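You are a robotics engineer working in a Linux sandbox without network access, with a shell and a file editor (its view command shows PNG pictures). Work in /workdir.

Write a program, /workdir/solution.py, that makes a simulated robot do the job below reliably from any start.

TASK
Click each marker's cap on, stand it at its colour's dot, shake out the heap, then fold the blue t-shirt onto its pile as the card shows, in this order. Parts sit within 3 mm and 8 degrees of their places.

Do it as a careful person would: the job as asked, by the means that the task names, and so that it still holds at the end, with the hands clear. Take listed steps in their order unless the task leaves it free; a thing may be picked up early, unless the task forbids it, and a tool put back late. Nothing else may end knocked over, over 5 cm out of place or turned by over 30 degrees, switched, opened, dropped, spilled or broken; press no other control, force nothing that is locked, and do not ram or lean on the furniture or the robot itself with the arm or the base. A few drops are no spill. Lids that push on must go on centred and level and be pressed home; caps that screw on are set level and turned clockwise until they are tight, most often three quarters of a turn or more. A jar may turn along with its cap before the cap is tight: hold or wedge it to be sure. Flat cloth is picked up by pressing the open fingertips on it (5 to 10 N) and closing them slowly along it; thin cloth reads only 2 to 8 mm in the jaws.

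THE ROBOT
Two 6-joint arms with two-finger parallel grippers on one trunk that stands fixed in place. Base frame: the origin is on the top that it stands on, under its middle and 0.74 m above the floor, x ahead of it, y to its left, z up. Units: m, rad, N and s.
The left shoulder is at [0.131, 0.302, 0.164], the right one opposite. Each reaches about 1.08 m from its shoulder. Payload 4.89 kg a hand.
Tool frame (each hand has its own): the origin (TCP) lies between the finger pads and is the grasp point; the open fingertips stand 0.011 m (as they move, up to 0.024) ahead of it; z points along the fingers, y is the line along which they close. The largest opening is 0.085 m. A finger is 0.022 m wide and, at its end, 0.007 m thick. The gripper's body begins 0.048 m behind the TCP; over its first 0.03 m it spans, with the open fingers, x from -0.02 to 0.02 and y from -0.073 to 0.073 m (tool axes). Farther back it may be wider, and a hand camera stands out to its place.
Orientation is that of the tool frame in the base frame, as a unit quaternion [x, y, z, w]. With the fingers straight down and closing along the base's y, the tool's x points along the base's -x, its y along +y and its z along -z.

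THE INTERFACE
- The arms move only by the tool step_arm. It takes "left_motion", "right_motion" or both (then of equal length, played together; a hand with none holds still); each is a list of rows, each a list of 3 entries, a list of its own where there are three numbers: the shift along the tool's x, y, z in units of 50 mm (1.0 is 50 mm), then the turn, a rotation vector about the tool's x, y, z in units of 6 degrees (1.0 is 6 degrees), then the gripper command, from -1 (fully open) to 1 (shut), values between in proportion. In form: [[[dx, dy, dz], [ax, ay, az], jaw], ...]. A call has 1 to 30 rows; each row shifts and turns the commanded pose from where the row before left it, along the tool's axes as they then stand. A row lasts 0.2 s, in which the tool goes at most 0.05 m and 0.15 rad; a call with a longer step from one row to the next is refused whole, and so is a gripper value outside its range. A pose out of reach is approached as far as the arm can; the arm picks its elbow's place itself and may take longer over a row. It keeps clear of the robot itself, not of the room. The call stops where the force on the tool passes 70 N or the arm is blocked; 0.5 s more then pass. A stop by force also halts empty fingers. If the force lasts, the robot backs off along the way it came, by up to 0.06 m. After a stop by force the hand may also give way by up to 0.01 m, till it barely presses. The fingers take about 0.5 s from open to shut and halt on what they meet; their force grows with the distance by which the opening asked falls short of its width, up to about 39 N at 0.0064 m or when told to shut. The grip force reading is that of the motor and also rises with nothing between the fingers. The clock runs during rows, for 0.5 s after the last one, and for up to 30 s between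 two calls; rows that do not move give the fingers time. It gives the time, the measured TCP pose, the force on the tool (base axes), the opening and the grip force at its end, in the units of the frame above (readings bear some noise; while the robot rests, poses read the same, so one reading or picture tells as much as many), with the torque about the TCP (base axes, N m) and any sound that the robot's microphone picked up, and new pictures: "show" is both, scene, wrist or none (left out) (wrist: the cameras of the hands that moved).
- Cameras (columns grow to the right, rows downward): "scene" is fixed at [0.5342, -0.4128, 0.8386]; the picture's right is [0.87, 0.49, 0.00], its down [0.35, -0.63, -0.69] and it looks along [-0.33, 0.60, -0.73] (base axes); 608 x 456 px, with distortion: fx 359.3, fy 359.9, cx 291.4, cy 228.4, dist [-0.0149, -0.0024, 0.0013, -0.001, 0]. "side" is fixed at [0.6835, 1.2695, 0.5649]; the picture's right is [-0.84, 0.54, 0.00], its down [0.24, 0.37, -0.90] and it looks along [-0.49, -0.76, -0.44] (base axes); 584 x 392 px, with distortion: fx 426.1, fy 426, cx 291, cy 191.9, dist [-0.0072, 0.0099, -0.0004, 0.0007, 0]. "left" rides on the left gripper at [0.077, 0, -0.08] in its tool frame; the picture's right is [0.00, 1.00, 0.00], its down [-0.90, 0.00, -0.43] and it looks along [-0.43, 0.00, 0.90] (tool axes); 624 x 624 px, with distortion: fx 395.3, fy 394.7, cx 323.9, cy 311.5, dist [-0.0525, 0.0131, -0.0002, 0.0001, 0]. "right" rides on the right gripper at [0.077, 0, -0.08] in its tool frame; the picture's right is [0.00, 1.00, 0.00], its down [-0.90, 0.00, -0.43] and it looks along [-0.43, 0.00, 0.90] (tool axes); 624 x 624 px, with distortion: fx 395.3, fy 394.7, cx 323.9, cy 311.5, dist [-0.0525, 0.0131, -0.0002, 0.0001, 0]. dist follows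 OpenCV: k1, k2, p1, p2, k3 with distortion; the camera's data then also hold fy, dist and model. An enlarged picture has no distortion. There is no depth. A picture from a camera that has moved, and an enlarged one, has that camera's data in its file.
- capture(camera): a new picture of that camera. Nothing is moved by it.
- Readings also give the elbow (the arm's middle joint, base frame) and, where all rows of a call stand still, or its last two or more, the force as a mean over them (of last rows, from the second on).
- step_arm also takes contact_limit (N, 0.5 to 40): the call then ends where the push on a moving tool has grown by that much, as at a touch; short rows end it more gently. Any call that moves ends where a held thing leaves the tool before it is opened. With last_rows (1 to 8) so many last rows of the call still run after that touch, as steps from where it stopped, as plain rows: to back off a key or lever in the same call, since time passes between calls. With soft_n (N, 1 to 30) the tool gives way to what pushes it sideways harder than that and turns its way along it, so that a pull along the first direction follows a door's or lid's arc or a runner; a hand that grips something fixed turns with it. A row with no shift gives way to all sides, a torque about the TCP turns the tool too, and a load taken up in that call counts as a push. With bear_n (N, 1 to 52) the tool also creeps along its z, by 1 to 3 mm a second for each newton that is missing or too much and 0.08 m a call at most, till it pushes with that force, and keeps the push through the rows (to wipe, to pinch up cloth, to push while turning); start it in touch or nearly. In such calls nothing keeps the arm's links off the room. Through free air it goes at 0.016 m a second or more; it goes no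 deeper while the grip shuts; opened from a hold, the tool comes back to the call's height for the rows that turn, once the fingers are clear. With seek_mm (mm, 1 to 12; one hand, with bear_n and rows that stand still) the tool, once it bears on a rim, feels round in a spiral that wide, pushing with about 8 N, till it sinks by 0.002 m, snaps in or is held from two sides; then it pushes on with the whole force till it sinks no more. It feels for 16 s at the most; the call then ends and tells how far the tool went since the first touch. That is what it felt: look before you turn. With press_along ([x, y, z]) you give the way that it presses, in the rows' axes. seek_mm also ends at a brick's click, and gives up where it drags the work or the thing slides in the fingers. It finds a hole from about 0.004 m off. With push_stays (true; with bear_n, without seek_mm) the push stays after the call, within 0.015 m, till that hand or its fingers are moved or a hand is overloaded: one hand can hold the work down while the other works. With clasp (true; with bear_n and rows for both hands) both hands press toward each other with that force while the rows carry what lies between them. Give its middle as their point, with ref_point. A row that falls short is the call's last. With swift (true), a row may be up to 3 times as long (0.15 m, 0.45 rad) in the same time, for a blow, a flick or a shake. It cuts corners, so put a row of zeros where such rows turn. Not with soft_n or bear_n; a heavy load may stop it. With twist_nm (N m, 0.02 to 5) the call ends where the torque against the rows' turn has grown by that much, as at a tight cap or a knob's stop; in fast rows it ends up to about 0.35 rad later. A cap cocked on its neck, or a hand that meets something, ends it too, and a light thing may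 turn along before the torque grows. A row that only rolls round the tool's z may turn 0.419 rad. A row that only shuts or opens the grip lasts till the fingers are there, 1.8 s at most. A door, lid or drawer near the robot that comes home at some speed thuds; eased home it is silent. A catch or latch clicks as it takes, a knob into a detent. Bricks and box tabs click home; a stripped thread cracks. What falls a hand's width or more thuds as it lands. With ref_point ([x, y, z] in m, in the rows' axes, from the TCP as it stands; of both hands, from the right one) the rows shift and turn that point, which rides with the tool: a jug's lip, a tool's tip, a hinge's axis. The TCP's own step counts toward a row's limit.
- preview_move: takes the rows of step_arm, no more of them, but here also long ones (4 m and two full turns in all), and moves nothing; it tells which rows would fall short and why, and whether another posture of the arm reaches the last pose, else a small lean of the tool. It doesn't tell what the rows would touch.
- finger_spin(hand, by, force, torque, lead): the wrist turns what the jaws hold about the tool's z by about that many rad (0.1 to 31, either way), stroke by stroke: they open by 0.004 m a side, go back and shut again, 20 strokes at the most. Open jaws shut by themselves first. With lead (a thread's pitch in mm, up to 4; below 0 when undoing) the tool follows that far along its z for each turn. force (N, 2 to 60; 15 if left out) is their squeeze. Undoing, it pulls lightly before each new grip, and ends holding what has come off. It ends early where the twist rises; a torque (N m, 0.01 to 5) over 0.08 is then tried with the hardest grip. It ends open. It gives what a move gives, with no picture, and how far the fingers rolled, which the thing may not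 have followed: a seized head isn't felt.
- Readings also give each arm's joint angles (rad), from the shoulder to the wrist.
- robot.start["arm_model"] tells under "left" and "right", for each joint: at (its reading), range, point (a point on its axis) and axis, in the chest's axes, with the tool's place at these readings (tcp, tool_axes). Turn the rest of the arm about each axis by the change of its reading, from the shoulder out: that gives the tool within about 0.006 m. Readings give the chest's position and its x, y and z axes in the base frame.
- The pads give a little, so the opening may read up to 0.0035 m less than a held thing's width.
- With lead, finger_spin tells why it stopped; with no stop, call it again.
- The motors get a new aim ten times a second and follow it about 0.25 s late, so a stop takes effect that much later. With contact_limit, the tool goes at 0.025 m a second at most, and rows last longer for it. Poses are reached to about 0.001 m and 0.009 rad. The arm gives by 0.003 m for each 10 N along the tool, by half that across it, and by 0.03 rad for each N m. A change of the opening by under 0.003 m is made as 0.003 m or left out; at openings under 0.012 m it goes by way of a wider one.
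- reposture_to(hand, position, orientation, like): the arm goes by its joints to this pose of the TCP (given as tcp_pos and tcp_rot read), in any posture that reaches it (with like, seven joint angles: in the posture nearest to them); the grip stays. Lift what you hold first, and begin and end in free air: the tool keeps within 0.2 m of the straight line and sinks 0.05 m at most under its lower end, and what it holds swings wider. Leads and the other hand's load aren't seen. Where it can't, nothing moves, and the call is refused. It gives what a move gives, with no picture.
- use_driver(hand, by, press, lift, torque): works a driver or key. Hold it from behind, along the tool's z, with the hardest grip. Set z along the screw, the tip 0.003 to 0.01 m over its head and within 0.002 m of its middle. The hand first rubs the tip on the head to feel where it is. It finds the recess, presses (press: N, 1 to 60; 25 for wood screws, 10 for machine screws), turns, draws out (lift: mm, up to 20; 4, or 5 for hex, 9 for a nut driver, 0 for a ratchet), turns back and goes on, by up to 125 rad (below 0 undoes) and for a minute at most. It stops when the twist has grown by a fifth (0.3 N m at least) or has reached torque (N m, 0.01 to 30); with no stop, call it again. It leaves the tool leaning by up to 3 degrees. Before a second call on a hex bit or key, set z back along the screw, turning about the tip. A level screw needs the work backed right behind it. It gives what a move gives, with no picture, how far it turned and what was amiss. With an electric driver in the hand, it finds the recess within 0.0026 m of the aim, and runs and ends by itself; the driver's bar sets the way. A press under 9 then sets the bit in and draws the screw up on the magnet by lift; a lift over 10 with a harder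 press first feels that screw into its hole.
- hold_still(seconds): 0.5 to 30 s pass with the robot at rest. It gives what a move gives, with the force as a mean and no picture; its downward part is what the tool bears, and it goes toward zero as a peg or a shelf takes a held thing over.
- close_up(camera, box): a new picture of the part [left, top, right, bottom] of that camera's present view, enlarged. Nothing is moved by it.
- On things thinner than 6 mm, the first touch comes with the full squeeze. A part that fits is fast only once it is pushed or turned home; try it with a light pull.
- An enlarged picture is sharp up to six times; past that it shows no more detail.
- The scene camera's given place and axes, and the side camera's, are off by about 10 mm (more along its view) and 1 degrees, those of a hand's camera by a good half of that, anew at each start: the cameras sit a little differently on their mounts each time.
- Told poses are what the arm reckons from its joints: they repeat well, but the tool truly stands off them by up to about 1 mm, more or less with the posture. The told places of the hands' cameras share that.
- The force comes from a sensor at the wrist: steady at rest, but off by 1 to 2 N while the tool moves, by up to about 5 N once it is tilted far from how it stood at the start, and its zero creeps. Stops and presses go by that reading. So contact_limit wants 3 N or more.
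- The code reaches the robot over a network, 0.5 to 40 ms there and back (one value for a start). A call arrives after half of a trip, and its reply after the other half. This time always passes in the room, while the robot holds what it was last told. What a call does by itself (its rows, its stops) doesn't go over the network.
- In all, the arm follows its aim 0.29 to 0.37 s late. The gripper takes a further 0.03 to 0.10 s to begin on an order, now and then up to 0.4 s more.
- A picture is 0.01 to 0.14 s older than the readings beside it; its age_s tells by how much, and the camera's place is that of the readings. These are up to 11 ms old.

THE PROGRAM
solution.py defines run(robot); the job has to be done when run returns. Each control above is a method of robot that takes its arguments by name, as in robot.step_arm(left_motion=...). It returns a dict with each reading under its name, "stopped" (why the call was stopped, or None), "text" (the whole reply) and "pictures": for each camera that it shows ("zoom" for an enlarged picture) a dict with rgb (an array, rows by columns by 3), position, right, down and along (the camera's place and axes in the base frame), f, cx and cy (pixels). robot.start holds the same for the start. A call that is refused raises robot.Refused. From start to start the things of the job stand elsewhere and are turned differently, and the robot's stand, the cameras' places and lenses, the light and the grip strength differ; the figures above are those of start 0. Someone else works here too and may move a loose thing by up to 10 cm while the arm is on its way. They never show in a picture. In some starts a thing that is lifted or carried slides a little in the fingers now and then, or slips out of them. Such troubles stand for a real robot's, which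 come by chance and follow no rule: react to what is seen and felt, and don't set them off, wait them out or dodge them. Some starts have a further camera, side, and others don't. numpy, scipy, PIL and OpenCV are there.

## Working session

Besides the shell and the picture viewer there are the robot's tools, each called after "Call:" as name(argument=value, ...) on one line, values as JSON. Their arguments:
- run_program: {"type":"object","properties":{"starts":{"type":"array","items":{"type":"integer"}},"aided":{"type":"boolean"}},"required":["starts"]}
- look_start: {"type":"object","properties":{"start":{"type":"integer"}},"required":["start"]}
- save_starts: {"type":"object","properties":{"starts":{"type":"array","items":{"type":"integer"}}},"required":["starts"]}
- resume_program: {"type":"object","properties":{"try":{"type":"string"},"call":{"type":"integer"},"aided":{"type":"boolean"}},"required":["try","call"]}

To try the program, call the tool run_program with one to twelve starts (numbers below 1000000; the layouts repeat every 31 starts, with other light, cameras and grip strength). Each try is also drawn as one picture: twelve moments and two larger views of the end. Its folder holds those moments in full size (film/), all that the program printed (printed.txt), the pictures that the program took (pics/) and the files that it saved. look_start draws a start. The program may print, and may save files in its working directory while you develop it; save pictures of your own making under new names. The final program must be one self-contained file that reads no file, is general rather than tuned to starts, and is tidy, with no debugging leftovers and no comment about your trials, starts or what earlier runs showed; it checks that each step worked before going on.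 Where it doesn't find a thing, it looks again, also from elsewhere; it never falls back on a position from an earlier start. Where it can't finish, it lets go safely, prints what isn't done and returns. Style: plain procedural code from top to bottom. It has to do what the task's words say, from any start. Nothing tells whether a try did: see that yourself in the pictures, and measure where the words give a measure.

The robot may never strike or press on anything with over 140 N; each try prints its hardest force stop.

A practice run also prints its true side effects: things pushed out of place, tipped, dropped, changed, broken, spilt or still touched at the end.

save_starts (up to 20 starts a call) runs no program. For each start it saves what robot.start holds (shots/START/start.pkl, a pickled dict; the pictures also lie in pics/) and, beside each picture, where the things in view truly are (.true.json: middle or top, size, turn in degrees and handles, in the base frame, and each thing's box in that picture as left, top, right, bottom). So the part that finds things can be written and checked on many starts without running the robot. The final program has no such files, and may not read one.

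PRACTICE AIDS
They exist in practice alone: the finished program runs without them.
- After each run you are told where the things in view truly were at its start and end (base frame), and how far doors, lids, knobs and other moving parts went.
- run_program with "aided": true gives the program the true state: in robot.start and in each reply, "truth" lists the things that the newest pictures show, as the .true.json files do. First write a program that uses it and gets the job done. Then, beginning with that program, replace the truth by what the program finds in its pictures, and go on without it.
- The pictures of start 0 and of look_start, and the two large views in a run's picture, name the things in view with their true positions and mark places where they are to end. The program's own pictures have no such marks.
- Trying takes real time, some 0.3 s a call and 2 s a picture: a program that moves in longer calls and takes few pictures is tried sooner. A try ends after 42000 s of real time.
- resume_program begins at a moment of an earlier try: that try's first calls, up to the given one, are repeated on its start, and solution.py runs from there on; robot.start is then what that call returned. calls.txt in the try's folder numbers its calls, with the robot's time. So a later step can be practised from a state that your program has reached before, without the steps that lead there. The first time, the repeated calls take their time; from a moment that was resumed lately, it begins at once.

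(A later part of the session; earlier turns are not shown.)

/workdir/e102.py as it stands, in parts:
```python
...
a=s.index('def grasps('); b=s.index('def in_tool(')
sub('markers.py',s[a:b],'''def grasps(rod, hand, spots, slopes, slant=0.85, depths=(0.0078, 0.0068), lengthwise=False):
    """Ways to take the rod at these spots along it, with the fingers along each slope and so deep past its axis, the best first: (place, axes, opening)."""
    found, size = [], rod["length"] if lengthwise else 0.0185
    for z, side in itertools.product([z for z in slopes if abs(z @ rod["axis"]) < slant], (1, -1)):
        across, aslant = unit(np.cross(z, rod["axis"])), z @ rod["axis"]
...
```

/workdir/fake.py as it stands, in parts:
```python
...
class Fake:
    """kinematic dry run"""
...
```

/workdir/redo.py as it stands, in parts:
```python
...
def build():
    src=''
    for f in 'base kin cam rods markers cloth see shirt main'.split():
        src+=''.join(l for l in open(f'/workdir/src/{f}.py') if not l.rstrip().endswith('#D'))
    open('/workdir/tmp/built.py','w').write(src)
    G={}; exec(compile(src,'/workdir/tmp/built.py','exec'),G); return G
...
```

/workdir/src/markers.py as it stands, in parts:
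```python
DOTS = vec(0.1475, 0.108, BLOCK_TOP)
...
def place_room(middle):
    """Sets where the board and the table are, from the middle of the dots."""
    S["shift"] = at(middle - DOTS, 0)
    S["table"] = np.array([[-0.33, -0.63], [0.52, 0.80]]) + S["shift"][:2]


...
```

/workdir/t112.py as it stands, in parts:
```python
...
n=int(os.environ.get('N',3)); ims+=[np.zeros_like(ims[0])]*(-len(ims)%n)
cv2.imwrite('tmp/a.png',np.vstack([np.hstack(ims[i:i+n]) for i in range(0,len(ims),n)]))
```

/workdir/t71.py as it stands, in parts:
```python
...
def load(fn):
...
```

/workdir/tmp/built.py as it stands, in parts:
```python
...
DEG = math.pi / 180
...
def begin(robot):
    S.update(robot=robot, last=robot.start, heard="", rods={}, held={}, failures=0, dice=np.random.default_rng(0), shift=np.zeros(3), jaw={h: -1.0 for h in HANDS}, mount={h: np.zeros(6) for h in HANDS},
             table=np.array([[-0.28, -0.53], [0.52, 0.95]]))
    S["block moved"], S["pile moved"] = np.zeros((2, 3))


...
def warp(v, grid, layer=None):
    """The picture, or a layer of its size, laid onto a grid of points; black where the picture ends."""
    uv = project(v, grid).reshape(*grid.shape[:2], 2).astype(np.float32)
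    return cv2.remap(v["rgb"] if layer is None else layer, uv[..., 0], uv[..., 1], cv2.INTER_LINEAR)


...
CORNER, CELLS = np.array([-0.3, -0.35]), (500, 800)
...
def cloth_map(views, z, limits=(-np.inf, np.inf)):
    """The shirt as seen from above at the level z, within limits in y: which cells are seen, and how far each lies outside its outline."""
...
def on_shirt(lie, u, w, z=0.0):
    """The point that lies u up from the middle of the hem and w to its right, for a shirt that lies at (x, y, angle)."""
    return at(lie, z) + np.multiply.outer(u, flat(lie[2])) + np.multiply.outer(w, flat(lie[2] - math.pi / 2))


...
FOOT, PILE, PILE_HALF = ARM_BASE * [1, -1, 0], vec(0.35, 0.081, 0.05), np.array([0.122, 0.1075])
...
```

```bash
cd /workdir; python lg2.py 093 | cut -c1-330; grep RESULT runs/093*/log.txt; cat > t113.py <<'E'
"""dev runs: strip, half, pile"""
from redo import *
import pickle
G=build(); globals().update({k:v for k,v in G.items() if k[0]!='_'}); begin(Fake(0,G))
ims=[]; W=int(os.environ.get('W',240))
for dr in sorted(sum([glob.glob('runs/'+a+'*') for a in sys.argv[1:]],[])):
    fs=sorted(glob.glob(dr+'/v*.pkl'),key=lambda f:int(re.search(r'/v(\d+)',f)[1])); tags=[f[:-4].split('_')[-1] for f in fs]
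    for i,t in enumerate(tags):
        if tags[i:i+5]!=['strip','bare','dragged','pile','pile']: continue
        j=i+5
        while j<len(tags) and tags[j] in('stereo','pile'): j+=1
        d=pickle.load(open(fs[i],'rb')); place_room(DOTS+d['shift']); ms=cloth_map(d['views'],0.003)
        (x,y),size,angle=cv2.minAreaRect((ms['points']*1000).astype(np.float32)); lie=np.array([x/1000,y/1000,(45+(angle+45)%90)*np.pi/180])
        q=((on_shirt(lie,*np.meshgrid(np.linspace(0.27,-0.27,W),np.linspace(-0.135,0.135,W//2),indexing='ij'))[...,:2]-CORNER)/0.002).astype(np.float32)
        st=cv2.remap(ms['rgb'],q[...,1],q[...,0],cv2.INTER_CUBIC)[:,:,::-1].copy(); row=[cv2.convertScaleAbs(st,alpha=190/np.median(st[60:-60,40:-40,0]))]
        for k in (i+3,j-1):
            v=pickle.load(open(fs[k],'rb'))['views'][0]
            grid=on_shirt(np.r_[(PILE+d['shift'])[:2]-[0,0.04*(k==i+3)],np.pi+DEG],*np.mgrid[0.16:-0.16:-0.001,-0.16:0.16:0.001])
            im=cv2.resize(warp(v,grid+0.062*Z)[:,:,::-1],(W,W)); im=cv2.convertScaleAbs(im,alpha=190/np.median(im[W//3:-W//3,W//3:-W//3,0])); s=W/320
            if k>i+3: cv2.rectangle(im,(int((160-107.5)*s),int((160-122)*s)),(int((160+107.5)*s),int((160+122)*s)),(0,255,255),1); cv2.putText(im,dr[5:],(3,14),0,0.5,(0,255,255),1)
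            row.append(im)
        ims.append(np.hstack(row))
n=int(os.environ.get('N',3)); ims+=[np.zeros_like(ims[0])]*(-len(ims)%n)
cv2.imwrite('tmp/a.png',np.vstack([np.hstack(ims[i:i+n]) for i in range(0,len(ims),n)]))
E
python t113.py 093
```

```text
== 093_start262 Pl0=36@463 Pr15=16@503 L0.42/0.48 
  <0.00u 92:0.85 84:0.00> Pr30=31,l15=16@556 
  <0.94d 98:0.62 96:0.89> Pr0=29,l45=23@598 chk[0.72 0.91 -0.007 0.031] Pr-15=39,l-15=29@641 chk[0.78 0.92 -0.007 0.030] Pr0=60,l15=29@686 neck[-0.     0.002] Pl-1=83,r-15=104@748 !on pile [-0.109  0.131 -0.111  0.099] [-0.028 -0.008]! H77/91/71/66(17,0) H75/81/70/65(12,157)
== 093_start270 Pl0=32@543 Pr30=15@580 L0.46/0.49 
  <0.00u 88:1.00 70:0.55> Pr30=24,l-31=15@626 
  <0.81d 96:0.96 97:1.00> S12,5 S7,22 
  <0.99d 96:0.92 95:1.00> Pr45=20,l30=24@712 chk[0.84 0.95 -0.010 0.017] Pr15=20,l15=27@746 chk[0.91 1.00 -0.006 0.015] Pr15=68,l31=24@784 neck[0.003 0.014] Pl0=80,r-15=83@841 !on pile [-0.115  0.123 -0.106  0.111] [-0.015 -0.004]! H76/90/71/67(0,149) H75/85/71/67(53,158)
== 093_start281 Pl0=64@453 Pr15=24@493 L0.45/0.46 
  <0.00u 91:1.00 68:0.55> Pr15=28,l15=16@537 
  <0.96d 99:1.00 99:1.00> Pr15=24,l45=24@572 chk[0.91 1.00 -0.010 0.010] Pr15=20,l0=32@605 chk[0.95 1.00 -0.006 0.008] Pr0=52,l15=28@645 neck[ 0.002 -0.001] Pl0=96,r-15=92@699 !on pile [-0.113  0.133 -0.103  0.108] [-0.018  0.005]! H75/88/67/64(18,158)
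== 093_start288 !STUCK a cap or marker isnt in the fingers [click_cap, move_into_the_open, pick, check_hold] 295.2! Pl0=63@529 Pr15=19@567 L0.47/0.50 
  <0.00u 96:1.00 81:0.00> Pr30=19,l0=41@622 
  <0.97d 104:1.00 103:1.00> Pr45=22,l-30=41@674 chk[0.85 1.00 -0.011 0.012] Pr31=19,l15=22@713 chk[0.84 1.00 -0.011 0.010] Pr30=59,l30=22@754 neck[0.001 0.003] Pl0=78,r-15=89@813 !on pile [-0.116  0.126 -0.109  0.102] [-0.017 -0.007]! H73/86/66/61(20,158)
== 093_start292 !STUCK a cap or marker isnt in the fingers [click_cap, pick, check_hold] 125.5! Pl0=56@494 Pr15=24@529 L0.44/0.47 
  <0.00u 100:0.77 72:0.00> Pr15=32,l15=16@584 
  <0.98d 96:0.59 96:0.86> Pr0=24,l45=32@628 chk[0.81 0.89 -0.008 0.032] Pr-15=56,l-15=27@674 chk[0.71 0.84 -0.002 0.027] Pr17=64,l30=32@718 neck[0.011 0.001] Pl0=92,r-15=96@781 !on pile [-0.109  0.139 -0.109  0.098] [-0.024 -0.004]! H77/90/71/73(17,149)
== 093_start294 !STUCK the fingers met something on their way down [click_cap, move_into_the_open, pick] 310.6! !STUCK the fingers met something on their way down [click_cap, move_into_the_open, pick] 353.2! !STUCK the fingers met something on their way down [click_cap, move_into_the_open, pick] 397.8! !STUCK the fingers met som
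  <0.00u 89:1.00 92:0.00> Pr30=29,l-1=65@1019 
  <0.80d 94:0.96 94:1.00> S13,31 
  <0.85d 92:0.96 93:1.00> Pr45=29,l30=31@1076 chk[0.84 0.95 -0.006 0.022] Pr15=21,l-15=31@1112 chk[0.85 0.96 -0.007 0.017] Pr45=23,l31=60@1154 neck[-0.013  0.   ] Pl-1=88,r-14=81@1211 !on pile [-0.124  0.11  -0.101  0.104] [-0.002  0.007]! H77/88/71/63(0,133)
== 093_start302 Pl0=65@574 Pr31=27@611 L0.45/0.49 
  <0.00u 86:1.00 67:0.55> Pr16=20,l45=20@668 
  <0.94d 100:1.00 99:1.00> Pr45=41,l30=31@716 chk[0.85 0.95 -0.006 0.018] Pr15=27,l15=27@750 chk[0.87 0.93 -0.006 0.024] Pr16=61,l30=54@790 neck[0.003 0.   ] Pl0=75,r-15=105@850 !on pile [-0.115  0.129 -0.111  0.123] [-0.013  0.002]! H73/83/65/61(19,158)
== 093_start308 !STUCK a cap or marker isnt in the fingers [click_cap, pick, check_hold] 117.3! Pl-1=57@542 Pr15=23@578 L0.45/0.47 
  <0.00u 93:1.00 73:0.21> Pr-30=29,l0=21@632 
  <0.66d 92:0.92 90:1.00> S9,22 S7,28 
  <0.77d 88:0.89 90:1.00> S9,12 
  <0.80d 86:0.77 89:1.00> Pr-15=29,l45=23@732 chk[0.74 0.89 -0.006 0.023] Pr15=23,l14=29@768 chk[0.85 0.98 -0.006 0.018] Pr45=23,l31=57@809 neck[-0.004  0.015] Pl0=81,r-15=83@866 !on pile [-0.109  0.123 -0.118  0.096] [-0.024 -0.021]! H74/87/71/67(14,144)
== 093_start405 Pl0=56@440 Pr15=23@479 L0.45/0.48 
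  <0.00u 93:1.00 71:0.43> Pr15=32,l15=20@520 
  <0.99d 100:1.00 100:1.00> Pr-15=23,l45=29@558 chk[0.88 1.00 -0.015 0.008] Pr15=23,l0=56@598 chk[0.95 1.00 -0.007 0.009] Pr0=64,l30=60@638 neck[-0.001 -0.004] Pl0=88,r-15=108@691 !on pile [-0.115  0.135 -0.117  0.109] [-0.019 -0.002]! H75/83/66/63(0,148)
== 093_start407 !STUCK the red cap doesnt click on [click_cap] 153.3! Pl0=48@654 Pr15=20@691 L0.47/0.50 
  <0.00u 89:1.00 69:0.55> Pr30=20,l-31=16@740 
  <0.93d 102:0.96 101:1.00> Pr30=32,l30=48@787 chk[0.82 0.99 -0.010 0.017] Pr30=48,l16=32@828 chk[0.83 0.99 -0.009 0.018] Pr30=52,l30=48@867 neck[0.005 0.001] Pl0=72,r-14=100@924 !on pile [-0.111  0.133 -0.109  0.099] [-0.024 -0.009]! H76/88/72/68(10,159)
== 093_start414 Pl-1=56@534 Pr15=30@572 L0.46/0.49 
  <0.00u 89:1.00 67:0.55> Pr45=22,l30=22@626 
  <0.88d 97:1.00 98:1.00> S17,6 
  <0.95d 97:1.00 97:1.00> Pr31=0,l-30=30@696 Pr30=0,l-30=30@704 Pr30=0,l-30=30@712 !STUCK the fingers didnt get hold of the shirt [fold, fold_side, pinch] 712.4! 
  <0.95d 97:1.00 97:1.00> 
  <0.94d 97:1.00 97:1.00> Pr15=19,l15=33@749 
  <0.00u 104:1.00 103:0.84> Pr30=41,l15=19@790 
  <0.98d 105:1.00 101:1.00> Pr45=22,l30=22@832 chk[0.86 1.00 -0.013 0.014] Pr30=22,l15=19@867 chk[0.93 0.94 -0.007 0.019] Pr15=56,l30=63@906 !STUCK the arms find no free way [fold, fold_hem, inspect_pile, pile_view, approach] 926.8! !STUCK stopped in row 3 (left hand): the held thing left the tool [shake_out, pinch, gather, go, 
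  <0.00u 133:0.00 138:0.00> Pl0=22@1105 Pr15=22@1141 L0.54/0.53 
  <0.36d 96:0.00 80:0.00> !STUCK the shirt isnt folded [fold_shirt] 1171.3!
== 093_start424 Pl0=65@440 Pr15=20@476 L0.45/0.48 
  <0.00u 92:1.00 85:0.00> Pr45=20,l15=31@534 
  <0.99d 99:0.62 97:1.00> Pr0=27,l45=24@577 chk[0.82 0.91 -0.007 0.031] Pr-15=20,l-15=27@616 chk[0.89 0.94 -0.009 0.029] Pr15=37,l15=27@652 neck[0.003 0.005] Pl0=95,r-14=88@710 !on pile [-0.117  0.13  -0.104  0.122] [-0.019  0.   ]! H75/87/67/70(13,159)
runs/093_start262/log.txt:RESULT [] True 822.3
runs/093_start270/log.txt:RESULT [] True 941.0
runs/093_start281/log.txt:RESULT [] True 774.3
runs/093_start288/log.txt:RESULT [] True 895.6
runs/093_start292/log.txt:RESULT [] True 837.5
runs/093_start294/log.txt:RESULT [] True 1270.0
runs/093_start302/log.txt:RESULT [] True 929.9
runs/093_start308/log.txt:RESULT [] True 923.9
runs/093_start405/log.txt:RESULT [] True 768.9
runs/093_start407/log.txt:RESULT [] True 1003.6
runs/093_start414/log.txt:RESULT [] False 1212.8
runs/093_start424/log.txt:RESULT [] True 763.9
```

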